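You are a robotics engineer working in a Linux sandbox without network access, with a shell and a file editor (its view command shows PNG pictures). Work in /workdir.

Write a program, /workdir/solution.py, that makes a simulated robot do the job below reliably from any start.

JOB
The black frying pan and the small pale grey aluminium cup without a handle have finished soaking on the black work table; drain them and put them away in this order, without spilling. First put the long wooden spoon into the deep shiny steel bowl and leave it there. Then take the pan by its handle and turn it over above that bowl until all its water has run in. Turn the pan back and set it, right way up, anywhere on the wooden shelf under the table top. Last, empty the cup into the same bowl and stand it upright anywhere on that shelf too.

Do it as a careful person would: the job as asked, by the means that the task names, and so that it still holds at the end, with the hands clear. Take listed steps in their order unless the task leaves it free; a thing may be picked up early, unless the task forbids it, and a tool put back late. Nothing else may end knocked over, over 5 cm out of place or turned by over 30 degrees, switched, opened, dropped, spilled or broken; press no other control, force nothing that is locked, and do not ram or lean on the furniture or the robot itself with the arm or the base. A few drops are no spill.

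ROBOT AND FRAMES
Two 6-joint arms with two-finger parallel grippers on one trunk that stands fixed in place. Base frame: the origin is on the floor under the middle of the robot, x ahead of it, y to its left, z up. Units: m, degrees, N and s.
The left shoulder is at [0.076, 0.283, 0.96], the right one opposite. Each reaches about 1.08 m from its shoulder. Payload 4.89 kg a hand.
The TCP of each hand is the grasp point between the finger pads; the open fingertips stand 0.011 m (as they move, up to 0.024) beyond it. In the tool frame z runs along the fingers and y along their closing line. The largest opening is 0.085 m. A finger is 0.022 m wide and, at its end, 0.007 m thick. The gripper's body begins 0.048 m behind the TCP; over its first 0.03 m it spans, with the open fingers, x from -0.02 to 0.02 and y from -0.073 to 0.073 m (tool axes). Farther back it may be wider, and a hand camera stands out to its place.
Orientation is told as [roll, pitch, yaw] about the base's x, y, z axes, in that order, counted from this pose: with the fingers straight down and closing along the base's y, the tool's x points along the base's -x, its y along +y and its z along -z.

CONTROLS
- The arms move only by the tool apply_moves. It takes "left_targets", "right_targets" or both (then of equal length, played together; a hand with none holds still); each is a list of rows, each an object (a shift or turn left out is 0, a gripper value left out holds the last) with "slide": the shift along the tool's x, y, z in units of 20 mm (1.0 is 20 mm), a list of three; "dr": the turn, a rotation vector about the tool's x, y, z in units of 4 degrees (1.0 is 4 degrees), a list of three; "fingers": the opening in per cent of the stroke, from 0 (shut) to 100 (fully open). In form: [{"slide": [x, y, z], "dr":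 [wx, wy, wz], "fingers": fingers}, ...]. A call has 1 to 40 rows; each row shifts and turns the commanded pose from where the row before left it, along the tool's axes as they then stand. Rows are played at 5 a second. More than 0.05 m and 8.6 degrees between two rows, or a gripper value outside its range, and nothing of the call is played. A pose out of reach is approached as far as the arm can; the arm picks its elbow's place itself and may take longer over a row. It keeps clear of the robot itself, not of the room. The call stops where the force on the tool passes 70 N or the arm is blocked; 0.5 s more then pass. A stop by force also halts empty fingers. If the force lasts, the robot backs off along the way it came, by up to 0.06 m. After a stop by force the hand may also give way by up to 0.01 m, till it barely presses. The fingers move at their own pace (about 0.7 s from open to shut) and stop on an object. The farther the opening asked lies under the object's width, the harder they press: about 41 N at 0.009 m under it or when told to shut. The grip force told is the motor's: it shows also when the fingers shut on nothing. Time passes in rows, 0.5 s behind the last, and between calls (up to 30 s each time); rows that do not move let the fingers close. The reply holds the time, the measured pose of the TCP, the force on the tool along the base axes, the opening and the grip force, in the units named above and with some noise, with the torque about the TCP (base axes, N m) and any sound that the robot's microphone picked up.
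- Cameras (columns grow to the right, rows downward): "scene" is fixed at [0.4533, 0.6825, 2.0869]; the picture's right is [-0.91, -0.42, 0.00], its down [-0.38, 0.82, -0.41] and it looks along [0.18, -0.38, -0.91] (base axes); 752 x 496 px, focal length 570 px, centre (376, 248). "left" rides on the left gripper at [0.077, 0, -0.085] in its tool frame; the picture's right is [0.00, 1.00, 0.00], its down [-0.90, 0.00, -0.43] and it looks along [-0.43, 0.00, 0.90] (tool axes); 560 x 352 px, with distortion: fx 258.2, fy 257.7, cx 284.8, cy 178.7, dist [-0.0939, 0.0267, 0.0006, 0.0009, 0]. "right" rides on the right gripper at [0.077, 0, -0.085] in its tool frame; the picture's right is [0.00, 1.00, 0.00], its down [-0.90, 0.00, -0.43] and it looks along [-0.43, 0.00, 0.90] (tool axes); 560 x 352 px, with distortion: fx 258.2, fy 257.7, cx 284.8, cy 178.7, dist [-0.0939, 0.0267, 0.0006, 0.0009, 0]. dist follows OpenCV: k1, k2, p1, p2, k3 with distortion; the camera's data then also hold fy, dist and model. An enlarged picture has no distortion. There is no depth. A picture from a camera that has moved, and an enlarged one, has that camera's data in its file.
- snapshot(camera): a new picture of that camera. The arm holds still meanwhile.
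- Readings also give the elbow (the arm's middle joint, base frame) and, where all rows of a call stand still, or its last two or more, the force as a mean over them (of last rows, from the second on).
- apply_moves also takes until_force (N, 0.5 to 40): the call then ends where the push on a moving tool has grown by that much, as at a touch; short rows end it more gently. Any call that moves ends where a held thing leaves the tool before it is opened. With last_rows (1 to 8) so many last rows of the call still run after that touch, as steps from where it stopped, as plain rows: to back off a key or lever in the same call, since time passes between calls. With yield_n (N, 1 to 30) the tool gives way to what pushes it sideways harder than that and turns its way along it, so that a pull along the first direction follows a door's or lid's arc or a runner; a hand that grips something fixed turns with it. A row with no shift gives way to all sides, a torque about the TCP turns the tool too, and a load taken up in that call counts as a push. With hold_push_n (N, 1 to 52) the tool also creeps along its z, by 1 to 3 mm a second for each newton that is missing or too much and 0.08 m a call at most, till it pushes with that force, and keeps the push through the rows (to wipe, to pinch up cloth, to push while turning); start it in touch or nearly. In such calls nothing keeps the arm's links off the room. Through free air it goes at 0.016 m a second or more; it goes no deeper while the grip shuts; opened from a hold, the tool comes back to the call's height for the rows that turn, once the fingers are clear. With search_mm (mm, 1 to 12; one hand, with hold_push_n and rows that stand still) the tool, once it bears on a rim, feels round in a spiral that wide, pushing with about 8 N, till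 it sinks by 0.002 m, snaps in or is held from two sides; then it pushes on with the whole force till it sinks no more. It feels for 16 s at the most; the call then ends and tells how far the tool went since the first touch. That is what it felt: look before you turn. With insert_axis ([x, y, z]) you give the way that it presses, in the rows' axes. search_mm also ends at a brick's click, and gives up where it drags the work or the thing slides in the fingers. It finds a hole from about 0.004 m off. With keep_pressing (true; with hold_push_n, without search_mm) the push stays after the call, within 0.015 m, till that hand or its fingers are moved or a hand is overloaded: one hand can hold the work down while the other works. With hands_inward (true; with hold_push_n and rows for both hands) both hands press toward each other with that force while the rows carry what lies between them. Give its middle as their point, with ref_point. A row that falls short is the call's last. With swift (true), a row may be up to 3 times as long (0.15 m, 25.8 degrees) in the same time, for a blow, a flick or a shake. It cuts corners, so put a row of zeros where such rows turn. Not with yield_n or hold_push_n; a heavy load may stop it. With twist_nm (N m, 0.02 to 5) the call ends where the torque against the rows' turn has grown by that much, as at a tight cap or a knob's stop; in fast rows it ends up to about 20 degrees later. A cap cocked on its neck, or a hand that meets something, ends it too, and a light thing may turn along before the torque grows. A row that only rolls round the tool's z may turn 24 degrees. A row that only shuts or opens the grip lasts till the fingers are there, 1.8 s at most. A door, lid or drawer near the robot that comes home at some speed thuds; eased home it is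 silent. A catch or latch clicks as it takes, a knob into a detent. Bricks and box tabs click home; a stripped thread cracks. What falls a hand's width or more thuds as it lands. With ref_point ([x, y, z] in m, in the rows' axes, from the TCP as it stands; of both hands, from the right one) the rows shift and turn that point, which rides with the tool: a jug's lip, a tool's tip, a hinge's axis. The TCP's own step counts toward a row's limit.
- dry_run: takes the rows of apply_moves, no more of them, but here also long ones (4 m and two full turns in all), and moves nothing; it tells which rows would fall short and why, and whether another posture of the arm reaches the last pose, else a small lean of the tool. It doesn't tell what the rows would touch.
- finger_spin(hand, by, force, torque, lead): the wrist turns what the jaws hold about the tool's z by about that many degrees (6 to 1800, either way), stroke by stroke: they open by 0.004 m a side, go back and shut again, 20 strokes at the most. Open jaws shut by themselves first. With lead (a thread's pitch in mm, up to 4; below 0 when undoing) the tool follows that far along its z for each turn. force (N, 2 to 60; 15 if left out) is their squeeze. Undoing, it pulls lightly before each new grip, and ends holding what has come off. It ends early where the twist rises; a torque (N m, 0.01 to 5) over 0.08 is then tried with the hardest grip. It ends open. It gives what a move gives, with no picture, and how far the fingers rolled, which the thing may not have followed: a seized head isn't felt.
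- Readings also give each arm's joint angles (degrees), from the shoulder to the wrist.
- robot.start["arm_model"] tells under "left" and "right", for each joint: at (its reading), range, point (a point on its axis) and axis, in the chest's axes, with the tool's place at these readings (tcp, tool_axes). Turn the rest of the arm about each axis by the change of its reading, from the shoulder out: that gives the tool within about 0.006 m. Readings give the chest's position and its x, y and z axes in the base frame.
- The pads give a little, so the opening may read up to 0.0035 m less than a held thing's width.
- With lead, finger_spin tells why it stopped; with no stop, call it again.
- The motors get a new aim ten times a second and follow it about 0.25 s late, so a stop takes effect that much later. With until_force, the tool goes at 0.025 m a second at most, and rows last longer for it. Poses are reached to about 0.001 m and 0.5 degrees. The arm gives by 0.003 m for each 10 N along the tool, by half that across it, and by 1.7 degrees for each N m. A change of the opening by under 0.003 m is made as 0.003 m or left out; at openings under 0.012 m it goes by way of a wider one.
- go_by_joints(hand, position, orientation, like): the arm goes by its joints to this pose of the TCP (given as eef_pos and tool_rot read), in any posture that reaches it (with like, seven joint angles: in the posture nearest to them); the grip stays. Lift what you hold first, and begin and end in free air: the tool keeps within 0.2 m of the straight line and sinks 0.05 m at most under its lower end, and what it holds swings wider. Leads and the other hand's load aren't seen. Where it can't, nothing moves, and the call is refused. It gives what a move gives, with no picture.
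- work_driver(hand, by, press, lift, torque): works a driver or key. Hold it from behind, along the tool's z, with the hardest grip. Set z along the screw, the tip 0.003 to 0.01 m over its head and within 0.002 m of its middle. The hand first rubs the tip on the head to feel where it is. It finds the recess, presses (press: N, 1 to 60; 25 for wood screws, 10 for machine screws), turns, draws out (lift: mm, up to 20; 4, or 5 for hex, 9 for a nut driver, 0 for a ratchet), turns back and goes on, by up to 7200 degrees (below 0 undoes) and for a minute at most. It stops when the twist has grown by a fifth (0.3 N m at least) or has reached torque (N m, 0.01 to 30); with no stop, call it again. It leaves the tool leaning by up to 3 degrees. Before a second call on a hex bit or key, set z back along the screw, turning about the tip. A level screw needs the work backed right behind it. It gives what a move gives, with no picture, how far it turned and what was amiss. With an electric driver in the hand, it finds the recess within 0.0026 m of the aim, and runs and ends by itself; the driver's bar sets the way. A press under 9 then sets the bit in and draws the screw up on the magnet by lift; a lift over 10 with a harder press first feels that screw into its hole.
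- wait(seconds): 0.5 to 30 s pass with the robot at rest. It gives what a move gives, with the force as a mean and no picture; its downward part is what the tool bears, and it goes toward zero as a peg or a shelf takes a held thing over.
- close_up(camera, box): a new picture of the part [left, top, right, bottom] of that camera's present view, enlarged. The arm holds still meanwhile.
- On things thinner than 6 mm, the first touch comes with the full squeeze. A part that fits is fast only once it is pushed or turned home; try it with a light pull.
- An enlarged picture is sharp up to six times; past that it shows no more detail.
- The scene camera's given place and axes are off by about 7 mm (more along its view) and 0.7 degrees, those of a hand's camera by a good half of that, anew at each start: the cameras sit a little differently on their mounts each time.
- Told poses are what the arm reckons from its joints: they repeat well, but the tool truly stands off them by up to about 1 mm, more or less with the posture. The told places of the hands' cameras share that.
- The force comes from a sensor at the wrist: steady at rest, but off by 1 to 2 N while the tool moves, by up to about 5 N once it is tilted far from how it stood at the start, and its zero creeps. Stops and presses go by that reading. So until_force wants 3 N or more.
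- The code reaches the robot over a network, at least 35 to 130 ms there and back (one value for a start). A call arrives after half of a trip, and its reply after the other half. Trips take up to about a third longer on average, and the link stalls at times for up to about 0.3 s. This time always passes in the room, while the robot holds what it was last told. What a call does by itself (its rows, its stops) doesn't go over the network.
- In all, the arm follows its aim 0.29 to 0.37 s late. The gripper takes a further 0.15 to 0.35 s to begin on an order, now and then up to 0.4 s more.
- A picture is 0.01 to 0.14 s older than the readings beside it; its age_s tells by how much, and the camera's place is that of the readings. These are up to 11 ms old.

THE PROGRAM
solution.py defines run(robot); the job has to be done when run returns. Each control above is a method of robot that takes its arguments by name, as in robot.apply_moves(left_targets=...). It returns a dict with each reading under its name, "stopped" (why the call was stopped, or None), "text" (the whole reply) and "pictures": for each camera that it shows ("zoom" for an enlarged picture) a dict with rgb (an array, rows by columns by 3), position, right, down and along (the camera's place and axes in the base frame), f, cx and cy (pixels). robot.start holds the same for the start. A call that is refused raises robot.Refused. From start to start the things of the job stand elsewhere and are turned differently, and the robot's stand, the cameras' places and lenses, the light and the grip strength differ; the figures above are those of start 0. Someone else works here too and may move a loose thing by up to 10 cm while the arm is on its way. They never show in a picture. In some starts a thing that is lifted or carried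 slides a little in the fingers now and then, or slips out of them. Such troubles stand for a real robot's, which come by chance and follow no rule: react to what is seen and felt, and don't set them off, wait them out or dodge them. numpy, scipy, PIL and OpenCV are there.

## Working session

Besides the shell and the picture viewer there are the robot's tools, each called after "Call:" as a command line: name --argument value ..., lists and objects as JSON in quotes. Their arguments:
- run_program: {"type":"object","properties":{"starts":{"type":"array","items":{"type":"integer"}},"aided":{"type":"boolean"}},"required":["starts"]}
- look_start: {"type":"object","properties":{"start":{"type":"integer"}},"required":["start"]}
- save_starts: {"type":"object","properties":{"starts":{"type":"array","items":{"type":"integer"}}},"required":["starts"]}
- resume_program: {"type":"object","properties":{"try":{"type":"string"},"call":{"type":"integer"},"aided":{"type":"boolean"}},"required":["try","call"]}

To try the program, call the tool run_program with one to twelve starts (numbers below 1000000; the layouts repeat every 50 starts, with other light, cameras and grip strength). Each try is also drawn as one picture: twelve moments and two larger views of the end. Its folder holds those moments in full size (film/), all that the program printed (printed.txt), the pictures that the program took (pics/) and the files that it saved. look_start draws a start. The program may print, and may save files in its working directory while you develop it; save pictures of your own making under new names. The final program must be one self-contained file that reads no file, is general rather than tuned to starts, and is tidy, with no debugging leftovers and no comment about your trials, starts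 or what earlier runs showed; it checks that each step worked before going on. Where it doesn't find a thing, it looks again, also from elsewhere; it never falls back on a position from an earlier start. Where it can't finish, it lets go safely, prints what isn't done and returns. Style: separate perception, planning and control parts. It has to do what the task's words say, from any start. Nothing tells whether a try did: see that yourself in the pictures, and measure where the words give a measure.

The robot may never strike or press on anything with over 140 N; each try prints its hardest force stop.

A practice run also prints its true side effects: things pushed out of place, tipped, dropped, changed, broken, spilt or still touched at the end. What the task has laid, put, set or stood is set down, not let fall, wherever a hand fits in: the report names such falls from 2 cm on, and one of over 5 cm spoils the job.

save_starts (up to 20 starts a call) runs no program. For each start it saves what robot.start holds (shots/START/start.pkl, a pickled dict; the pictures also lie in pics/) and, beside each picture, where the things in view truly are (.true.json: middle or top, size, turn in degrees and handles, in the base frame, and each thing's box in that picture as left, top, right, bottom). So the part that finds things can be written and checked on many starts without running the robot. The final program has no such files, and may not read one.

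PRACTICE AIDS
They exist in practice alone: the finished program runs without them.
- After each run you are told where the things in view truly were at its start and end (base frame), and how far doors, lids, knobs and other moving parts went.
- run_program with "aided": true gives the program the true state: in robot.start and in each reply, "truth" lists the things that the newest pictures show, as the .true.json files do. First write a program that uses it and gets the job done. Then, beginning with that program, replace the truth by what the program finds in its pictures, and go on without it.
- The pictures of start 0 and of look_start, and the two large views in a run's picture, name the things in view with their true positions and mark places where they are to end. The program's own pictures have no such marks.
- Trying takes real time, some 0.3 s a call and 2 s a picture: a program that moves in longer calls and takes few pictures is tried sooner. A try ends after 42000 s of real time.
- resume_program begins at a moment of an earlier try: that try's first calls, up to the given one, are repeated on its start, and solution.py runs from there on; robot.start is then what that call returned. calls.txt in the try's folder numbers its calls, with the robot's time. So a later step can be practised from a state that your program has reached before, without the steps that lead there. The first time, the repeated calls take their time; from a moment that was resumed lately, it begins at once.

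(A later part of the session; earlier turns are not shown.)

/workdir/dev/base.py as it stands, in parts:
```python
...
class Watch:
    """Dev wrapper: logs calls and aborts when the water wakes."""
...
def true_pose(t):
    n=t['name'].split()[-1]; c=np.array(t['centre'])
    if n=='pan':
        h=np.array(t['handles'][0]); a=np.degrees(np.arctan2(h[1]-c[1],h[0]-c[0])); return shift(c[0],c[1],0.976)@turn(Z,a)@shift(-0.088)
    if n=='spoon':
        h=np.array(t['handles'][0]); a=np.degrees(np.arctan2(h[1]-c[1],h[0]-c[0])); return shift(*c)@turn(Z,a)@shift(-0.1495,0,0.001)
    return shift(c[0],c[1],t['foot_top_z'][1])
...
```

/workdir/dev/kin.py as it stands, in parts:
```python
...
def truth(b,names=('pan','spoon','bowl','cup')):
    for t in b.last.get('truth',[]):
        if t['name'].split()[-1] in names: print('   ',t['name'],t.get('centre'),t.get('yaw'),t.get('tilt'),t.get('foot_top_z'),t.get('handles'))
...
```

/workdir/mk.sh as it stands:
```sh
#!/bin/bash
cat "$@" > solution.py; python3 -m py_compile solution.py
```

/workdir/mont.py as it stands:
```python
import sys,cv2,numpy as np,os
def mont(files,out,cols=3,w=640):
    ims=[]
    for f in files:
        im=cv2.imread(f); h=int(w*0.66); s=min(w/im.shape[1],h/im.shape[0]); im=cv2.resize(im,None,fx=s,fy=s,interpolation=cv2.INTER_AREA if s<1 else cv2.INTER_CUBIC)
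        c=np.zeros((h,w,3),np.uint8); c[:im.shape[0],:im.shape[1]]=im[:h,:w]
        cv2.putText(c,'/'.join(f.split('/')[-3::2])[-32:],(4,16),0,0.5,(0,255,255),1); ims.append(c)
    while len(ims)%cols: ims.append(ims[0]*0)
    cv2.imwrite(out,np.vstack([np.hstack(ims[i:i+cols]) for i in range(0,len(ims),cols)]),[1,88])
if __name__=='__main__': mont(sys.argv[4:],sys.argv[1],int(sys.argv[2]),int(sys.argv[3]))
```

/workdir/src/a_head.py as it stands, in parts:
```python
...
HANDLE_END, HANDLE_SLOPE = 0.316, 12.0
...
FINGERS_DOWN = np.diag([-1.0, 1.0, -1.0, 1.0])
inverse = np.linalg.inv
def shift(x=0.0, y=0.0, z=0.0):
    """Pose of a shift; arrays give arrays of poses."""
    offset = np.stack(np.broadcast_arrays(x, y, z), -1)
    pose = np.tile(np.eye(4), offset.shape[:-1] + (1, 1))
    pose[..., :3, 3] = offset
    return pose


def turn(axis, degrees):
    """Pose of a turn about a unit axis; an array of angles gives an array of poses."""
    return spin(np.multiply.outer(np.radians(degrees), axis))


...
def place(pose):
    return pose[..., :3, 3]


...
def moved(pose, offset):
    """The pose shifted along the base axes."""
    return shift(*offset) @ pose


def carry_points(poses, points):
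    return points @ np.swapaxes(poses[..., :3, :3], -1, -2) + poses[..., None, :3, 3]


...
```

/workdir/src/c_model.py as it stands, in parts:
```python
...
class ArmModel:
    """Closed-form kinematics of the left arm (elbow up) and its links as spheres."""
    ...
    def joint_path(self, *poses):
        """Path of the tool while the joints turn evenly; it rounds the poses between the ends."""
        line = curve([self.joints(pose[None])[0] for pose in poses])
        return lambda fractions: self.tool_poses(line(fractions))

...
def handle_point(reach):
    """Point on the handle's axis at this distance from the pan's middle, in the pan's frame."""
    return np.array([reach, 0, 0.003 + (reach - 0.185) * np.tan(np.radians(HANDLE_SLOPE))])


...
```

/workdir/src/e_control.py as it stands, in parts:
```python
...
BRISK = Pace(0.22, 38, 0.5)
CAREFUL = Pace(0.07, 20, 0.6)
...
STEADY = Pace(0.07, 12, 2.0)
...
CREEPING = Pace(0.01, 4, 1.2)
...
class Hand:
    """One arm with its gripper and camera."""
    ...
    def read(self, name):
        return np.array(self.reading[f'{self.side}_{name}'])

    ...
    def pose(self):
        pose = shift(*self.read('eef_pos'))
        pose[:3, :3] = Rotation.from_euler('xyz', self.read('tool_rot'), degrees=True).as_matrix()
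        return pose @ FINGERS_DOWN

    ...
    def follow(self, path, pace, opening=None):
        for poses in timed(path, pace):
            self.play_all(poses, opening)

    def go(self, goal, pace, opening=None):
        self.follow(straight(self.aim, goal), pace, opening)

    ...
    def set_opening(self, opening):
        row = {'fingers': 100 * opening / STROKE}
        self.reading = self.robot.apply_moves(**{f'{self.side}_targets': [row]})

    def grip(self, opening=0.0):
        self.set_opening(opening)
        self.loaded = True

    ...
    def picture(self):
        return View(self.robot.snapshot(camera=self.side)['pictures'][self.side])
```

Call:
run_program --starts '[0,50,100,150,200]' --aided true

```text
start 0: the program ran to its end; ended at 104 s after 36 calls; force stops 0; side effects: frying pan is still touched; picture: runs/013_start0/film.png
truly, at the start (base frame, m): wooden spoon middle [0.731, 0.5, 0.984], turned -90.0 degrees; deep steel bowl middle [0.679, 0.142, 0.978], turned 111.0 degrees; frying pan middle [0.818, 0.5, 0.971], turned 0.0 degrees; aluminium cup middle [0.671, -0.114, 0.968], turned -49.0 degrees
truly, at the end (base frame, m): wooden spoon middle [0.73, 0.092, 1.035], turned 135.0 degrees; deep steel bowl middle [0.679, 0.142, 0.978], turned 111.0 degrees; frying pan middle [0.59, 0.732, 1.067], turned -179.0 degrees; aluminium cup middle [0.671, -0.114, 0.968], turned -49.0 degrees; brass pestle middle [0.875, 0.835, 0.998], turned -90.0 degrees; sour cherry middle [0.894, 0.601, 0.942], turned -90.0 degrees
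truly, parts that move: cherry stoner plunger slides from 0 (shut) to 22 (open) mm: -0 at the start, -0 to -0 on the way, -0 at the end; press lever turns from 0 (shut) to 62 (open) degrees: 0 at the start, 0 to 0 on the way, 0 at the end
variant 39 28 0.0
spoon c[0.73, 0.092, 1.035] yaw135.0 tilt44 z[0.924, 1.146] h[[0.761, 0.06, 1.075]]
pinched 0.0241 41.0 [-0.1  0.9  0.7]
slid [   0.679    0.738    0.977 -178.219] [   0.677    0.746    0.976 -175.684]
  #24 apply_moves t=82.3 real=7 sim=2.2 [0.489 0.745 0.986] F [-1.4, -1.2, 0.3] T [0.19, -0.09, 0.17] op 0.0456 
  #25 apply_moves t=85.7 real=9 sim=3.4 [0.488 0.734 0.981] F [-1.6, -0.2, 1.6] T [0.17, 0.01, 0.08] op 0.0456 
  #26 apply_moves t=87.1 real=3 sim=1.4 [0.488 0.734 0.981] F [-1.4, -0.7, 0.6] T [0.18, -0.06, 0.12] op 0.0297 
  #27 apply_moves t=88.5 real=3 sim=1.4 [0.488 0.734 0.981] F [-2.9, -2.0, 0.4] T [0.13, -0.08, 0.15] op 0.0221 
  #28 wait t=89.6 real=3 sim=1.1 [0.488 0.734 0.981] F [-3.2, -2.1, 0.5] T [0.14, -0.09, 0.14] op 0.0221 
gripped [ 0.087  0.    -0.004  0.247  0.001  0.016]
gripped [0. 0. 0. 0. 0. 0.] 0 [0.928, 1.014] err [0.001 0.471]
  #30 apply_moves t=93.1 real=8 sim=3.5 [0.489 0.734 0.992] F [-0.6, -1.9, -6.4] T [0.12, 0.6, 0.28] op 0.0221 
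  #31 wait t=94.3 real=3 sim=1.2 [0.489 0.734 0.992] F [-0.5, -2.1, -6.2] T [0.14, 0.62, 0.3] op 0.0221 
12 [ 0.   0.2 -1.5 -0.4 -0.4  1. ] 2 [0.925, 1.031] err [0.002 1.546]
  #33 apply_moves t=98.4 real=51 sim=4.1 [0.489 0.734 1.01 ] F [-1.4, -1.4, -7.2] T [0.02, 0.91, 0.24] op 0.0204 
  #34 wait t=99.5 real=27 sim=1.1 [0.489 0.734 1.01 ] F [-1.6, -1.3, -7.3] T [0.05, 0.9, 0.31] op 0.0204 
30 [ 0.   4.1 -2.4 -0.3  0.2  1.6] 10 [0.914, 1.073] err [0.002 2.105]
  #36 apply_moves t=104.4 real=98 sim=4.9 [0.489 0.734 1.081] F [-1.0, -1.2, -8.7] T [0.18, 1.4, 0.15] op 0.0196 
WOKE

start 50: the program ran to its end; ended at 104 s after 36 calls; force stops 0; side effects: none; picture: runs/013_start50/film.png
truly, at the start (base frame, m): wooden spoon middle [0.731, 0.5, 0.984], turned -90.0 degrees; deep steel bowl middle [0.679, 0.142, 0.978], turned 111.0 degrees; frying pan middle [0.818, 0.5, 0.971], turned 0.0 degrees; aluminium cup middle [0.671, -0.114, 0.968], turned -49.0 degrees
truly, at the end (base frame, m): wooden spoon middle [0.731, 0.092, 1.035], turned 135.0 degrees; deep steel bowl middle [0.679, 0.142, 0.978], turned 111.0 degrees; frying pan middle [0.554, 0.703, 0.971], turned -168.0 degrees; aluminium cup middle [0.671, -0.114, 0.968], turned -49.0 degrees; brass pestle middle [0.875, 0.835, 0.998], turned -90.0 degrees
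truly, parts that move: cherry stoner plunger slides from 0 (shut) to 22 (open) mm: -0 at the start, -0 to -0 on the way, -0 at the end; press lever turns from 0 (shut) to 62 (open) degrees: 0 at the start, 0 to 0 on the way, 0 at the end
variant 37 28 0.003
spoon c[0.731, 0.092, 1.035] yaw135.0 tilt44 z[0.924, 1.145] h[[0.762, 0.061, 1.075]]
pinched 0.0241 22.6 [ 2.2 -0.1  0.2]
slid [   0.68     0.739    0.976 -178.1  ] [   0.662    0.768    0.976 -168.48 ]
  #24 apply_moves t=82.6 real=7 sim=2.2 [0.476 0.741 0.986] F [-1.3, 2.4, 0.7] T [-0.1, 0.0, -0.22] op 0.0455 
  #25 apply_moves t=85.9 real=11 sim=3.3 [0.477 0.73  0.98 ] F [-1.4, 3.4, 1.9] T [-0.14, 0.13, -0.33] op 0.0455 
  #26 apply_moves t=87.3 real=3 sim=1.4 [0.477 0.73  0.98 ] F [-0.8, 2.9, 1.8] T [-0.11, 0.14, -0.27] op 0.0304 
  #27 apply_moves t=88.6 real=3 sim=1.3 [0.477 0.73  0.981] F [-1.2, 1.6, 4.2] T [-0.16, 0.04, -0.15] op 0.0223 
  #28 wait t=89.8 real=3 sim=1.2 [0.477 0.73  0.981] F [-1.2, 1.3, 4.2] T [-0.19, -0.06, -0.24] op 0.0223 
gripped [ 0.089 -0.001 -0.004  0.249  0.004  0.017]
gripped [0. 0. 0. 0. 0. 0.] 0 [0.928, 1.014] err [0.001 0.247]
  #30 apply_moves t=93.2 real=8 sim=3.4 [0.478 0.73  0.991] F [-0.2, 2.6, -5.9] T [-0.3, 0.73, -0.15] op 0.0223 
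  #31 wait t=94.4 real=3 sim=1.2 [0.478 0.73  0.991] F [-0.4, 2.7, -5.8] T [-0.3, 0.7, -0.13] op 0.0223 
12 [-0.3  0.2 -0.9  0.  -0.9  0.6] 2 [0.925, 1.031] err [0.002 1.38 ]
  #33 apply_moves t=98.5 real=49 sim=4.1 [0.477 0.731 1.009] F [-1.1, 2.6, -6.5] T [-0.37, 1.09, -0.2] op 0.0212 
  #34 wait t=99.6 real=28 sim=1.1 [0.477 0.731 1.009] F [-1.4, 2.3, -5.9] T [-0.44, 0.94, -0.31] op 0.0212 
30 [-0.7  4.7 -5.1 -0.7  1.4  2.7] 12 [0.914, 1.076] err [0.001 0.232]
  #36 apply_moves t=103.8 real=92 sim=4.2 [0.477 0.73  1.08 ] F [-1.0, 2.1, 0.4] T [-0.1, 0.0, -0.21] op 0.0 stopped in row 15 (left hand): the held thing left the tool; the commanded pose is now the measured one
WOKE

start 100: the program ran to its end; ended at 114 s after 41 calls; force stops 0; side effects: frying pan is still touched; picture: runs/013_start100/film.png
truly, at the start (base frame, m): wooden spoon middle [0.731, 0.5, 0.984], turned -90.0 degrees; deep steel bowl middle [0.679, 0.142, 0.978], turned 111.0 degrees; frying pan middle [0.818, 0.5, 0.971], turned 0.0 degrees; aluminium cup middle [0.671, -0.114, 0.968], turned -49.0 degrees
truly, at the end (base frame, m): wooden spoon middle [0.732, 0.093, 1.035], turned 134.0 degrees; deep steel bowl middle [0.679, 0.142, 0.978], turned 112.0 degrees; frying pan middle [0.589, 0.739, 1.071], turned -175.0 degrees; aluminium cup middle [0.671, -0.114, 0.968], turned -49.0 degrees; brass pestle middle [0.875, 0.835, 0.998], turned -90.0 degrees; sour cherry middle [0.893, 0.601, 0.942], turned -90.0 degrees
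truly, parts that move: cherry stoner plunger slides from 0 (shut) to 22 (open) mm: -0 at the start, -0 to -0 on the way, -0 at the end; press lever turns from 0 (shut) to 62 (open) degrees: 0 at the start, 0 to 0 on the way, 0 at the end
variant 37 50 0.003
spoon c[0.732, 0.093, 1.035] yaw134.0 tilt44 z[0.924, 1.145] h[[0.762, 0.061, 1.074]]
pinched 0.0241 34.3 [ 0.6 -1.9  0.9]
slid [   0.679    0.741    0.975 -177.5  ] [   0.678    0.743    0.976 -176.76 ]
  #24 apply_moves t=79.9 real=7 sim=2.1 [0.491 0.739 0.989] F [-0.9, -0.7, -0.8] T [0.1, -0.16, 0.11] op 0.0457 
  #25 apply_moves t=83.2 real=9 sim=3.3 [0.49  0.733 0.981] F [0.0, 0.5, 1.3] T [-0.01, 0.08, -0.04] op 0.0457 
  #26 apply_moves t=84.5 real=3 sim=1.3 [0.49  0.733 0.98 ] F [-0.3, 0.4, 1.4] T [0.06, 0.07, -0.01] op 0.0302 
  #27 apply_moves t=85.8 real=3 sim=1.3 [0.49  0.733 0.98 ] F [-1.2, -0.5, 2.6] T [0.01, 0.21, 0.04] op 0.0238 
  #28 wait t=86.9 real=3 sim=1.1 [0.49  0.733 0.98 ] F [-1.3, -0.7, 2.8] T [0.01, 0.22, 0.0] op 0.0238 
gripped [ 0.088 -0.002 -0.002  0.249  0.002  0.016]
gripped [0. 0. 0. 0. 0. 0.] 0 [0.926, 1.016] err [0.001 0.657]
  #30 apply_moves t=90.3 real=9 sim=3.4 [0.49  0.733 0.989] F [-0.8, -1.0, -11.7] T [-0.07, 1.2, 0.13] op 0.0238 
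  #31 wait t=91.5 real=3 sim=1.2 [0.49  0.733 0.989] F [-0.9, -0.9, -11.5] T [-0.06, 1.2, 0.13] op 0.0238 
12 [ 0.7  0.4 -0.3 -0.5 -0.9  0.1] 2 [0.926, 1.026] err [0.003 2.555]
  #33 apply_moves t=96.3 real=12 sim=4.8 [0.49  0.732 1.01 ] F [-0.3, -1.5, -10.2] T [0.01, 1.25, 0.14] op 0.0238 
  #34 wait t=97.4 real=3 sim=1.1 [0.49  0.732 1.01 ] F [-0.3, -1.4, -10.7] T [0.03, 1.27, 0.15] op 0.0238 
30 [ 0.3 -0.1  0.1  0.2 -0.6  0.4] 1 [0.954, 1.048] err [0.001 0.316]
  #36 apply_moves t=101.3 real=10 sim=3.9 [0.489 0.733 1.08 ] F [-0.3, -1.3, -11.7] T [-0.05, 1.13, 0.13] op 0.0238 
  #37 wait t=102.4 real=3 sim=1.1 [0.489 0.733 1.08 ] F [-0.2, -1.2, -12.3] T [-0.06, 1.09, 0.13] op 0.0238 
100 [ 0.7 -0.4 -0.2 -0.3 -0.  -0.1] 1 [1.024, 1.118] err [0.    0.328]
  #39 wait t=113.1 real=26 sim=10.7 [0.489 0.733 1.08 ] F [-0.2, -0.9, -12.0] T [-0.07, 1.12, 0.1] op 0.0238 
  #40 wait t=114.2 real=3 sim=1.1 [0.489 0.733 1.08 ] F [-0.1, -0.7, -11.9] T [-0.08, 1.15, 0.08] op 0.0238 
wait [ 0.7 -0.3 -0.2 -0.3  0.1 -0.1] 1 [1.024, 1.118] err [0.001 0.328]

start 150: the program ran to its end; ended at 99 s after 36 calls; force stops 0; side effects: spilled 6 ml or g; frying pan was dropped, not set down; something was spilt; picture: runs/013_start150/film.png
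truly, at the start (base frame, m): wooden spoon middle [0.731, 0.5, 0.984], turned -90.0 degrees; deep steel bowl middle [0.679, 0.142, 0.978], turned 111.0 degrees; frying pan middle [0.818, 0.5, 0.971], turned 0.0 degrees; work table shelf top [1.0, 0.59, 0.425], turned -90.0 degrees; aluminium cup middle [0.671, -0.114, 0.968], turned -49.0 degrees
truly, at the end (base frame, m): wooden spoon middle [0.731, 0.092, 1.035], turned 135.0 degrees; deep steel bowl middle [0.679, 0.142, 0.978], turned 112.0 degrees; frying pan middle [0.568, 0.72, 0.974], turned -173.0 degrees; work table shelf top [1.0, 0.59, 0.425], turned -90.0 degrees; aluminium cup middle [0.671, -0.114, 0.968], turned -49.0 degrees; brass pestle middle [0.875, 0.835, 0.998], turned -90.0 degrees
truly, parts that move: cherry stoner plunger slides from 0 (shut) to 22 (open) mm: -0 at the start, -0 to -0 on the way, -0 at the end; press lever turns from 0 (shut) to 62 (open) degrees: 0 at the start, 0 to 0 on the way, 0 at the end; nutcracker lever turns from 0 (shut) to 80 (open) degrees: 0 at the start, 0 to 0 on the way, 0 at the end
variant 36 70 0.003
  #10 apply_moves t=25.1 real=3 sim=1.0 [0.766 0.056 1.103] F [2.1, -1.3, 4.8] T [0.48, 0.5, -0.11] op 0.0121 stopped in row 2 (left hand): the force on the tool changed by as much as was asked; the commanded pose now lies on the row's line, as far along as the tool got
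spoon c[0.731, 0.092, 1.035] yaw135.0 tilt44 z[0.924, 1.145] h[[0.762, 0.061, 1.075]]
pinched 0.0239 25.2 [ 1.3 -1.8  1.6]
slid [   0.68     0.74     0.978 -178.019] [   0.678    0.746    0.976 -176.042]
  #24 apply_moves t=78.0 real=7 sim=2.0 [0.492 0.737 0.991] F [2.0, -1.8, 2.9] T [0.25, 0.49, 0.08] op 0.0448 
  #25 apply_moves t=81.2 real=8 sim=3.2 [0.488 0.734 0.981] F [0.6, -1.7, 8.0] T [0.28, 0.93, 0.06] op 0.0448 
  #26 apply_moves t=82.5 real=3 sim=1.3 [0.488 0.733 0.981] F [1.2, -1.0, 7.6] T [0.21, 0.91, 0.0] op 0.0295 
  #27 apply_moves t=83.7 real=3 sim=1.2 [0.488 0.733 0.98 ] F [1.1, -1.3, 6.3] T [0.25, 0.88, 0.13] op 0.0256 
  #28 wait t=84.7 real=4 sim=1.0 [0.488 0.733 0.98 ] F [1.0, -0.8, 6.9] T [0.23, 0.89, 0.08] op 0.0256 
gripped [ 0.087 -0.002 -0.002  0.247  0.001  0.014]
gripped [0. 0. 0. 0. 0. 0.] 1 [0.922, 1.02] err [0.001 0.457]
  #30 apply_moves t=88.0 real=8 sim=3.3 [0.49  0.733 0.989] F [2.3, -1.3, -6.6] T [0.11, 2.01, 0.0] op 0.0256 
  #31 wait t=89.1 real=3 sim=1.1 [0.49  0.733 0.989] F [2.3, -1.5, -6.5] T [0.09, 2.03, 0.02] op 0.0256 
12 [ 0.1  0.7 -0.4  0.7 -0.   0.1] 1 [0.931, 1.022] err [0.003 2.327]
  #33 apply_moves t=93.8 real=11 sim=4.7 [0.489 0.733 1.009] F [2.1, -1.8, -6.2] T [0.15, 1.93, 0.08] op 0.0256 
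  #34 wait t=94.8 real=3 sim=1.0 [0.489 0.733 1.009] F [1.5, -1.5, -6.1] T [0.12, 1.9, 0.05] op 0.0256 
30 [-0.3  0.4  0.   0.5 -0.3  0.4] 2 [0.951, 1.052] err [0.001 0.311]
  #36 apply_moves t=98.7 real=37 sim=3.9 [0.488 0.733 1.081] F [1.6, -1.9, 3.2] T [0.27, 0.48, 0.1] op 0.0 stopped in row 15 (left hand): the held thing left the tool; the commanded pose is now the measured one
TROUBLE the left arm was stopped: stopped in row 15 (left hand): the held thing left the tool; the commanded pose is now the measured one

start 200: the program ran to its end; ended at 102 s after 36 calls; force stops 0; side effects: frying pan was dropped, not set down; picture: runs/013_start200/film.png
truly, at the start (base frame, m): wooden spoon middle [0.731, 0.5, 0.984], turned -90.0 degrees; deep steel bowl middle [0.679, 0.142, 0.978], turned 111.0 degrees; frying pan middle [0.818, 0.5, 0.971], turned 0.0 degrees; aluminium cup middle [0.671, -0.114, 0.968], turned -49.0 degrees
truly, at the end (base frame, m): wooden spoon middle [0.731, 0.092, 1.035], turned 135.0 degrees; deep steel bowl middle [0.679, 0.142, 0.978], turned 112.0 degrees; frying pan middle [0.553, 0.703, 0.971], turned -164.0 degrees; aluminium cup middle [0.671, -0.114, 0.968], turned -49.0 degrees; brass pestle middle [0.875, 0.835, 0.998], turned -90.0 degrees
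truly, parts that move: cherry stoner plunger slides from 0 (shut) to 22 (open) mm: -0 at the start, -0 to -0 on the way, -0 at the end
variant 35 28 0.003
spoon c[0.731, 0.092, 1.035] yaw135.0 tilt44 z[0.924, 1.145] h[[0.762, 0.06, 1.075]]
pinched 0.024 22.8 [ 1.  -0.5  0.7]
slid [   0.679    0.739    0.977 -178.081] [   0.66     0.767    0.976 -168.408]
  #24 apply_moves t=81.7 real=8 sim=2.2 [0.474 0.74  0.986] F [0.4, 0.0, -0.2] T [0.0, 0.07, 0.0] op 0.0448 
  #25 apply_moves t=85.0 real=9 sim=3.3 [0.475 0.729 0.98 ] F [0.6, 0.7, 1.5] T [-0.03, 0.22, -0.06] op 0.0448 
  #26 apply_moves t=86.5 real=4 sim=1.5 [0.475 0.729 0.98 ] F [0.4, 0.3, 0.2] T [-0.01, 0.1, -0.02] op 0.0296 
  #27 apply_moves t=88.0 real=4 sim=1.5 [0.475 0.728 0.981] F [0.5, -2.3, 4.2] T [-0.21, 0.12, 0.03] op 0.0224 
  #28 wait t=89.0 real=3 sim=1.0 [0.475 0.728 0.981] F [0.8, -2.0, 4.1] T [-0.24, 0.2, 0.05] op 0.0224 
gripped [ 0.089 -0.001 -0.004  0.248  0.007  0.016]
gripped [0. 0. 0. 0. 0. 0.] 0 [0.928, 1.014] err [0.001 0.419]
  #30 apply_moves t=92.4 real=9 sim=3.4 [0.476 0.728 0.99 ] F [0.7, -0.3, -6.8] T [-0.3, 0.83, 0.08] op 0.0224 
  #31 wait t=93.5 real=3 sim=1.1 [0.476 0.728 0.99 ] F [0.6, -0.4, -6.9] T [-0.28, 0.82, 0.08] op 0.0224 
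12 [-0.5  0.2 -0.2  0.1 -0.3  1.1] 2 [0.925, 1.029] err [0.002 1.706]
  #33 apply_moves t=97.4 real=46 sim=3.9 [0.475 0.729 1.009] F [0.9, -0.8, -6.8] T [-0.28, 1.0, 0.09] op 0.0208 
  #34 wait t=98.5 real=24 sim=1.1 [0.475 0.729 1.009] F [0.8, -0.7, -7.1] T [-0.27, 0.97, 0.14] op 0.0208 
30 [-0.2  6.  -4.2 -0.   1.6  1.8] 13 [0.914, 1.076] err [0.001 0.4  ]
  #36 apply_moves t=102.1 real=86 sim=3.6 [0.475 0.729 1.08 ] F [0.1, -0.7, -0.1] T [0.05, 0.05, 0.11] op 0.0 stopped in row 15 (left hand): the held thing left the tool; the commanded pose is now the measured one
WOKE
```

```bash
cd /workdir; ls runs/013_start150/* | head -50; tail -14 runs/013_start150/calls.txt; python3 mont.py v/m1.jpg 3 620 $(ls runs/013_start150/pics/*left.png | tail -3) $(ls runs/013_start100/pics/*left.png | tail -3) $(ls runs/013_start50/pics/*left.png | tail -3)
```

```text
runs/013_start150/calls.txt
runs/013_start150/film.png
runs/013_start150/printed.txt
runs/013_start150/solution.py

runs/013_start150/film:
00_0s.png
01_8s.png
02_21s.png
03_27s.png
04_36s.png
05_48s.png
06_64s.png
07_69s.png
08_76s.png
09_81s.png
10_94s.png
11_99s.png

runs/013_start150/pics:
000_left.json
000_left.png
000_right.json
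000_right.png
000_scene.json
000_scene.png
003_left.json
003_left.png
017_left.json
017_left.png
031_left.json
031_left.png
040_left.json
040_left.png
044_left.json
044_left.png
048_left.json
048_left.png
23 76.0 s apply_moves
24 78.0 s apply_moves
25 81.2 s apply_moves
26 82.5 s apply_moves
27 83.7 s apply_moves
28 84.7 s wait
29 84.8 s snapshot
30 88.0 s apply_moves
31 89.1 s wait
32 89.1 s snapshot
33 93.8 s apply_moves
34 94.8 s wait
35 94.9 s snapshot
36 98.7 s apply_moves
```

View /workdir/v/m1.jpg

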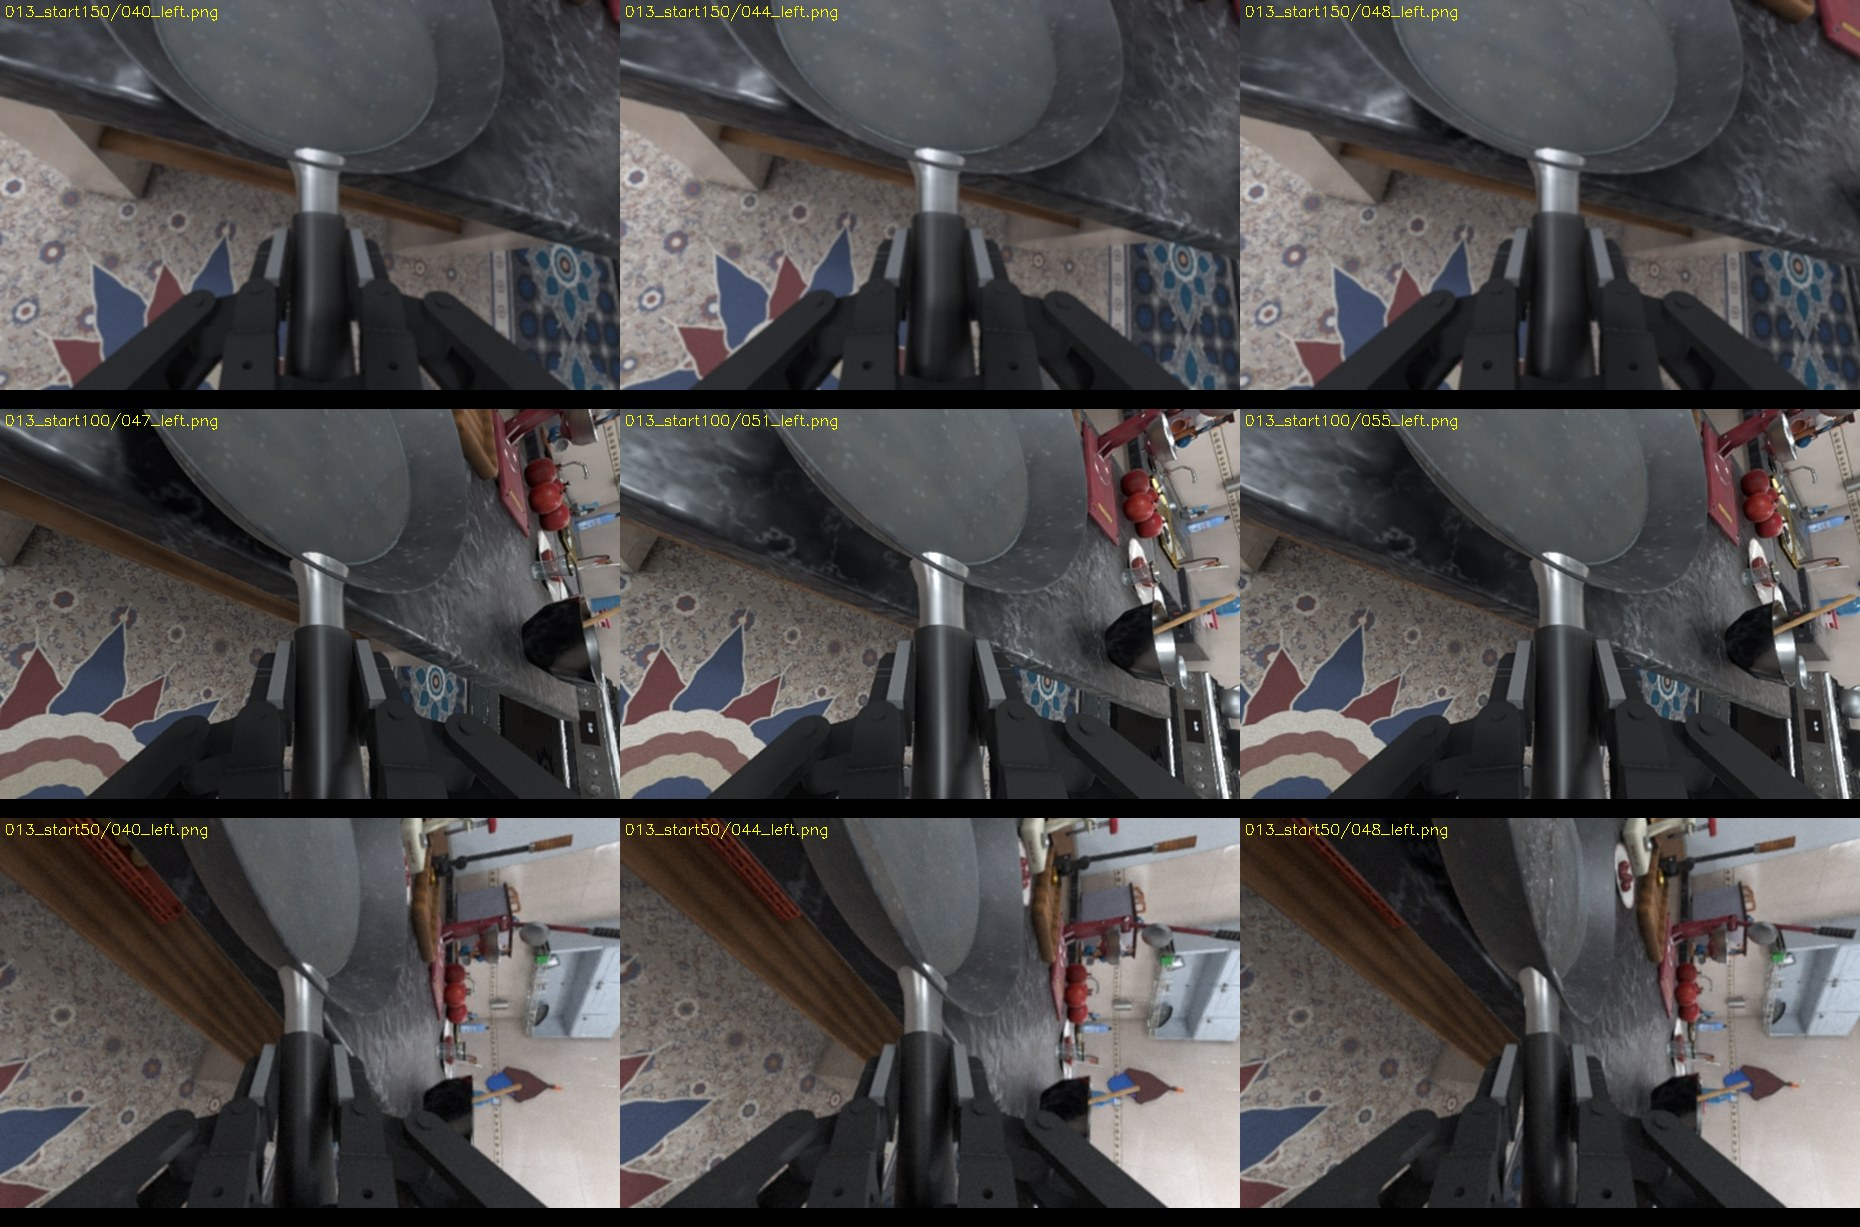

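View /workdir/runs/013_start150/film.png

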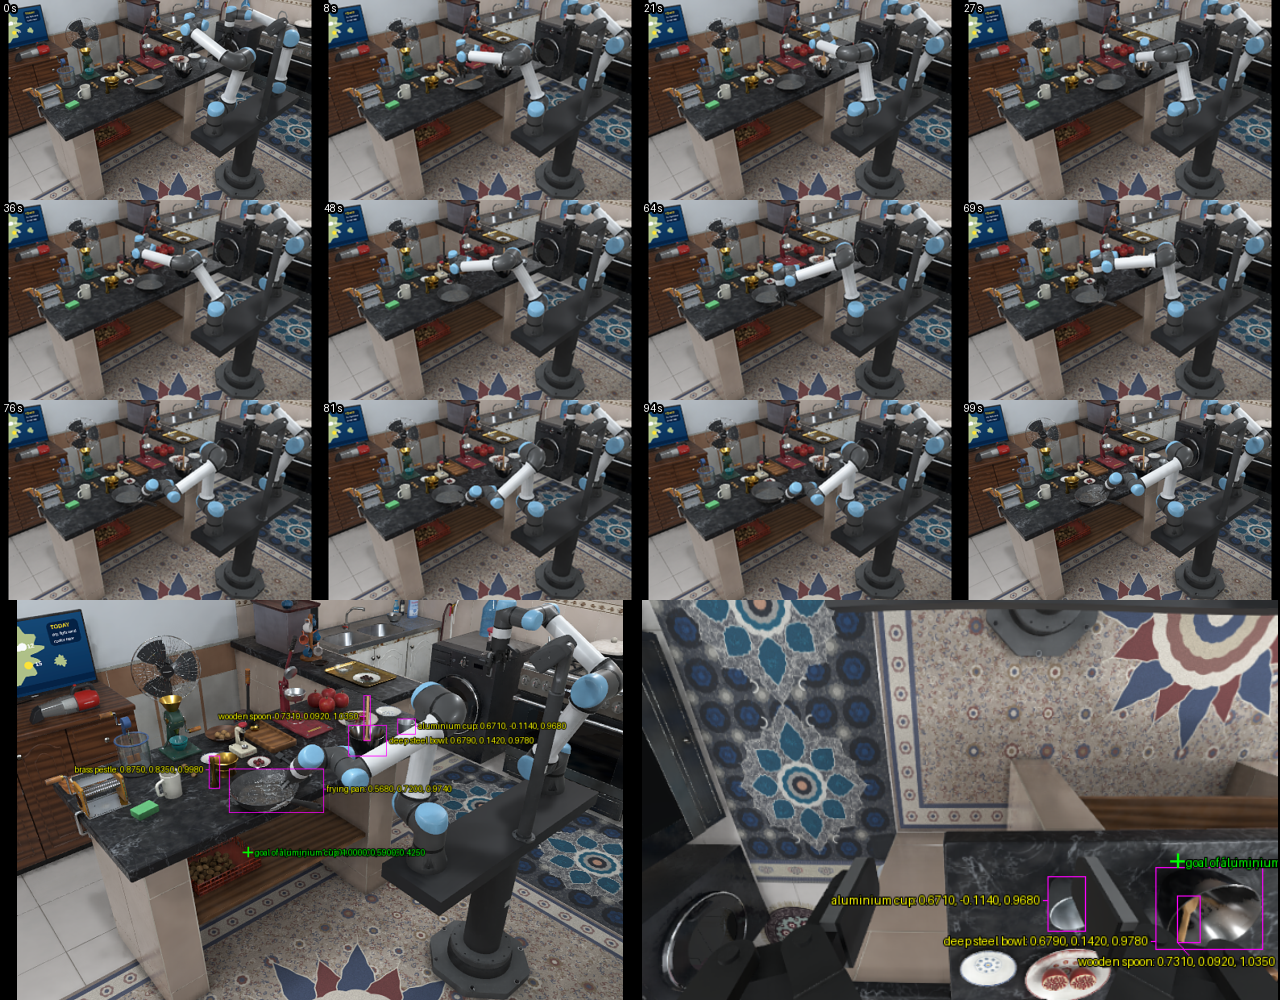

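```bash
cd /workdir; cat > dev/x2.py <<'E'
class View:
    def __init__(s,p): s.p=p
def run(robot):
    try: main(Watch(robot))
    except Woke: print('WOKE')
    except Trouble as e: print('TROUBLE',e)
def main(w):
    L=Hand(w,'left'); L.loaded=True; ref=None
    def rel(tag):
        nonlocal ref
        L.picture(); t=w.truth['pan']; pts=carry_points(inverse(L.pose),np.array([t['centre'],t['handles'][0]]))
        if ref is None: ref=pts; print(tag,pts.ravel())
        print(tag,w.t,place(L.pose)[2],((pts-ref)*1000).round(1).ravel(),t['tilt'],L.opening,L.read('grasp_force'),L.read('wrist_force'),L.read('wrist_torque'))
    rel('start')
    for k in range(3): L.reading=w.wait(seconds=4); rel('wait')
    for k in range(12): L.go(moved(L.aim,0.01*Z),CREEPING); rel('up')
    L.go(moved(L.aim,-0.1*Z),STEADY); rel('down')
    L.go(moved(L.aim,0.1*Z),STEADY); rel('up')
E
./mk.sh src/a_head.py src/c_model.py src/e_control.py dev/base.py dev/x2.py
```

```text
(no output)
```

Call:
resume_program --try "013_start150" --call 34 --aided true

```text
start 150: the program ran to its end; ended at 126 s after 18 calls; force stops 0; side effects: spilled 3 ml or g; frying pan is still touched; something was spilt; picture: runs/014_start150/film.png
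truly, at the start (base frame, m): wooden spoon middle [0.731, 0.5, 0.984], turned -90.0 degrees; deep steel bowl middle [0.679, 0.142, 0.978], turned 111.0 degrees; frying pan middle [0.818, 0.5, 0.971], turned 0.0 degrees; work table shelf top [1.0, 0.59, 0.425], turned -90.0 degrees; aluminium cup middle [0.671, -0.114, 0.968], turned -49.0 degrees
truly, at the end (base frame, m): wooden spoon middle [0.731, 0.092, 1.035], turned 135.0 degrees; deep steel bowl middle [0.679, 0.142, 0.978], turned 112.0 degrees; frying pan middle [0.582, 0.734, 1.024], turned -173.0 degrees; work table shelf top [1.0, 0.59, 0.425], turned -90.0 degrees; aluminium cup middle [0.671, -0.114, 0.968], turned -49.0 degrees; brass pestle middle [0.875, 0.835, 0.998], turned -90.0 degrees
truly, parts that move: cherry stoner plunger slides from 0 (shut) to 22 (open) mm: -0 at the start, -0 to -0 on the way, -0 at the end; press lever turns from 0 (shut) to 62 (open) degrees: 0 at the start, 0 to 0 on the way, 0 at the end; nutcracker lever turns from 0 (shut) to 80 (open) degrees: 0 at the start, 0 to 0 on the way, 0 at the end
start [ 0.069  0.003  0.075 -0.039 -0.    -0.045]
start 94.8 1.0095 [0. 0. 0. 0. 0. 0.] 2 0.0256 25.7 [ 1.5 -1.5 -6.1] [0.12 1.9  0.05]
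wait 99.4 1.0095 [0. 0. 0. 0. 0. 0.] 2 0.0256 26.2 [ 1.8 -1.8 -5.9] [0.14 1.95 0.07]
wait 104.0 1.0095 [0. 0. 0. 0. 0. 0.] 2 0.0256 26.1 [ 1.6 -1.9 -6. ] [0.15 1.93 0.08]
wait 108.6 1.0095 [0. 0. 0. 0. 0. 0.] 2 0.0256 25.7 [ 1.7 -1.8 -6.1] [0.14 1.91 0.07]
up 111.5 1.02 [ 0.1  0.4 -0.4  0.1  0.4 -0.4] 2 0.0256 25.7 [ 2.2 -1.9 -5.7] [0.19 2.01 0.07]
up 114.4 1.0292 [-0.1  0.5 -0.3 -0.1  0.5 -0.3] 2 0.0256 26.2 [ 1.9 -1.4 -6.4] [0.09 1.91 0.02]
up 117.3 1.0399 [-0.1  0.1 -0.8  0.7  0.3 -0.1] 2 0.0256 25.6 [ 2.2 -2.1 -6.5] [0.17 1.94 0.08]
up 120.2 1.0498 [-0.2  0.4 -1.   0.5  0.5 -0.3] 2 0.0256 26.1 [ 1.4 -1.7 -5.7] [0.17 1.92 0.08]
up 123.0 1.0597 [ 0.2  1.  -0.5 -0.5  0.7  0.2] 2 0.0256 25.6 [ 1.7 -2.2 -6.1] [0.18 1.92 0.1 ]
  #18 apply_moves t=125.9 real=60 sim=2.9 [0.488 0.732 1.069] F [2.5, -2.1, -6.3] T [0.18, 2.0, 0.03] op 0.0239 
WOKE
```

```bash
cd /workdir; tail -5 runs/014_start150/calls.txt; ls runs/014_start150/film runs/014_start150/pics; python3 - <<'E'
import cv2,glob
f=sorted(glob.glob('/workdir/runs/014_start150/film/*.png')); a=cv2.imread(f[-2]); b=cv2.imread(f[-1]); print(a.shape)
import numpy as np
c=cv2.imread('/workdir/runs/014_start150/film.png')[600:,:640]
cv2.imwrite('/workdir/v/m1.jpg',np.hstack([cv2.resize(i[120:280,200:400],None,fx=4,fy=4,interpolation=cv2.INTER_CUBIC) for i in (a,b)]))
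E
```

```text
48 120.2 s apply_moves
49 120.2 s snapshot
50 123.0 s apply_moves
51 123.1 s snapshot
52 125.9 s apply_moves
runs/014_start150/film:
00_0s.png
01_15s.png
02_21s.png
03_36s.png
04_56s.png
05_64s.png
06_76s.png
07_81s.png
08_94s.png
09_109s.png
10_114s.png
11_126s.png

runs/014_start150/pics:
049_left.json
049_left.png
052_left.json
052_left.png
054_left.json
054_left.png
057_left.json
057_left.png
059_left.json
059_left.png
062_left.json
062_left.png
064_left.json
064_left.png
066_left.json
066_left.png
069_left.json
069_left.png
(400, 640, 3)
```

View /workdir/v/m1.jpg

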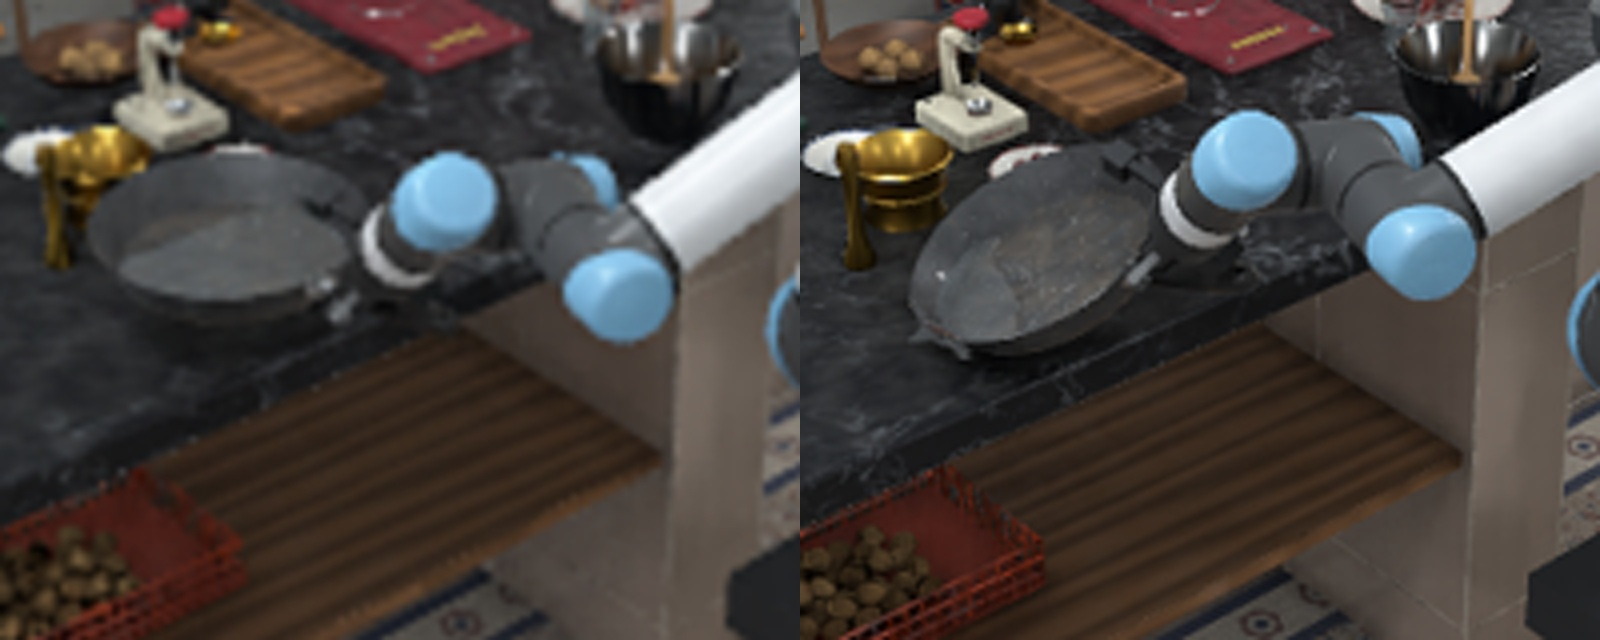

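```bash
cd /workdir; cat > dev/x3.py <<'E'
class View:
    def __init__(s,p): s.p=p
def run(robot):
    try: main(Watch(robot))
    except Woke: print('WOKE')
    except Trouble as e: print('TROUBLE',e)
def grip_of(slant,rise,reach,depth):
    handle = shift(*handle_point(reach)) @ turn(Y, -HANDLE_SLOPE)
    return handle @ turn(X, -rise) @ turn(Z, -slant) @ turn(Y, -90) @ turn(Z, -90) @ shift(z=-depth)
def main(w):
    slant,rise,reach,depth,over=VARIANT
    st=pickle.load(open('/workdir/shots/0/start.pkl','rb')); A=ArmModel(st)
    L=Hand(w,'left'); R=Hand(w,'right'); L.picture(); pan=true_pose(w.truth['pan'])
    if LOOK:
        R.go(shift(0.46,0.2,1.2)@turn(X,50)@turn(Z,90)@FINGERS_DOWN,BRISK); R.go(shift(0.46,0.4,1.03)@turn(X,62)@turn(Z,90)@FINGERS_DOWN,BRISK)
    G=grip_of(slant,rise,reach,depth); out=(pan@turn(Y,-HANDLE_SLOPE)@turn(X,-rise))[:3,:3]@-Y; g=moved(pan@G,-over*out)
    L.follow(A.joint_path(L.aim,moved(L.aim,0.06*Z),moved(g,0.06*out+0.1*Z),moved(g,0.06*out)),BRISK,0.045)
    w.verbose=True
    L.go(moved(g,0.012*out),CAREFUL); L.go(g,CREEPING); L.set_opening(0.03); L.grip(); w.verbose=False
    ref=None
    def rel(tag,look=False):
        nonlocal ref
        L.picture(); t=w.truth['pan']; pts=carry_points(inverse(L.pose@inverse(G)),np.array([t['centre'],t['handles'][0]]))
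        if ref is None: ref=pts; print(tag,pts.ravel())
        print(tag,w.t,place(L.pose)[2],((pts-ref)*1000).round(1).ravel(),t['tilt'],L.opening,L.read('grasp_force'),L.read('wrist_force'),L.read('wrist_torque'))
        if look and LOOK:
            p=R.picture().p; c=(place(L.pose@shift(z=-0.04))-p['position'])@np.array([p['right'],p['down'],p['along']]).T; u,v=p['cx']+p['f']*c[0]/c[2],p['cy']+p['f']*c[1]/c[2]
            w.close_up(camera='right',box=[int(max(0,u-100)),int(max(0,v-65)),int(min(560,u+100)),int(min(352,v+65))])
    rel('gripped',True); g=L.aim
    L.go(moved(g,0.012*Z),CREEPING); rel('12')
    L.go(moved(g,0.03*Z),CREEPING); rel('30',True)
    w.guard=False
    L.go(moved(g,0.11*Z),STEADY); rel('110',True)
    if w.awake: return
    w.guard=True
    L.go(moved(L.aim,[0,-0.15,0]),STEADY); rel('side')
    L.go(moved(L.aim,[0,0.15,0.05]),STEADY); rel('back')
E
echo "VARIANT=(35,55,0.17,0.005,0.001); LOOK=True" > /tmp/var.py; ./mk.sh src/a_head.py src/c_model.py src/e_control.py dev/base.py /tmp/var.py dev/x3.py; sed -n 18,24p runs/013_start150/calls.txt
```

```text
18 55.7 s apply_moves
19 64.4 s apply_moves
20 66.7 s apply_moves
21 69.5 s apply_moves
22 69.5 s snapshot
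23 76.0 s apply_moves
24 78.0 s apply_moves
```

Call:
resume_program --try "013_start150" --call 21 --aided true

```text
start 150: the program ran to its end; ended at 108 s after 22 calls; force stops 0; side effects: frying pan is still touched; picture: runs/015_start150/film.png
truly, at the start (base frame, m): wooden spoon middle [0.731, 0.5, 0.984], turned -90.0 degrees; deep steel bowl middle [0.679, 0.142, 0.978], turned 111.0 degrees; frying pan middle [0.818, 0.5, 0.971], turned 0.0 degrees; work table shelf top [1.0, 0.59, 0.425], turned -90.0 degrees; aluminium cup middle [0.671, -0.114, 0.968], turned -49.0 degrees
truly, at the end (base frame, m): wooden spoon middle [0.731, 0.092, 1.035], turned 135.0 degrees; deep steel bowl middle [0.679, 0.142, 0.978], turned 112.0 degrees; frying pan middle [0.589, 0.583, 1.069], turned -177.0 degrees; work table shelf top [1.0, 0.59, 0.425], turned -90.0 degrees; aluminium cup middle [0.671, -0.114, 0.968], turned -49.0 degrees; saucer middle [0.905, 0.59, 0.937], turned -90.0 degrees
truly, parts that move: cherry stoner plunger slides from 0 (shut) to 22 (open) mm: -0 at the start, -0 to -0 on the way, -0 at the end; press lever turns from 0 (shut) to 62 (open) degrees: 0 at the start, 0 to 0 on the way, 0 at the end; nutcracker lever turns from 0 (shut) to 80 (open) degrees: 0 at the start, 0 to 0 on the way, 0 at the end
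  #5 apply_moves t=84.7 real=7 sim=2.1 [0.506 0.743 0.988] F [1.7, -2.0, 4.0] T [0.37, 0.57, 0.08] op 0.0448 
  #6 apply_moves t=87.9 real=9 sim=3.2 [0.504 0.735 0.98 ] F [1.9, -1.6, 7.8] T [0.34, 0.99, 0.01] op 0.0448 
  #7 apply_moves t=89.3 real=4 sim=1.4 [0.504 0.735 0.98 ] F [2.8, -1.7, 7.4] T [0.33, 0.94, 0.04] op 0.0295 
  #8 apply_moves t=90.6 real=3 sim=1.3 [0.504 0.734 0.98 ] F [1.3, -3.0, 9.7] T [0.16, 0.81, -0.04] op 0.0248 
gripped [ 0.087 -0.003 -0.006  0.247  0.006  0.014]
gripped 90.6 0.9801 [0. 0. 0. 0. 0. 0.] 0 0.0248 26.1 [ 1.3 -3.   9.7] [ 0.16  0.81 -0.04]
12 93.9 0.9876 [ 0.2 -0.1 -0.1 -0.1  0.3  0.5] 2 0.0245 26.2 [ 1.6 -1.4 -4.4] [0.12 1.5  0.  ]
30 98.7 1.0078 [ 0.3  3.6 -2.5  0.3  1.3  0.2] 8 0.0236 25.3 [ 2.1 -2.  -5. ] [0.3  1.98 0.05]
110 102.6 1.0879 [ 0.1  3.5 -2.3 -0.1  0.2 -0.3] 8 0.0236 25.7 [ 2.  -1.9 -5.3] [0.29 1.93 0.03]
  #22 apply_moves t=107.6 real=228 sim=5.0 [0.504 0.585 1.088] F [2.2, -2.1, -4.5] T [0.4, 2.04, 0.06] op 0.0236 
WOKE
```

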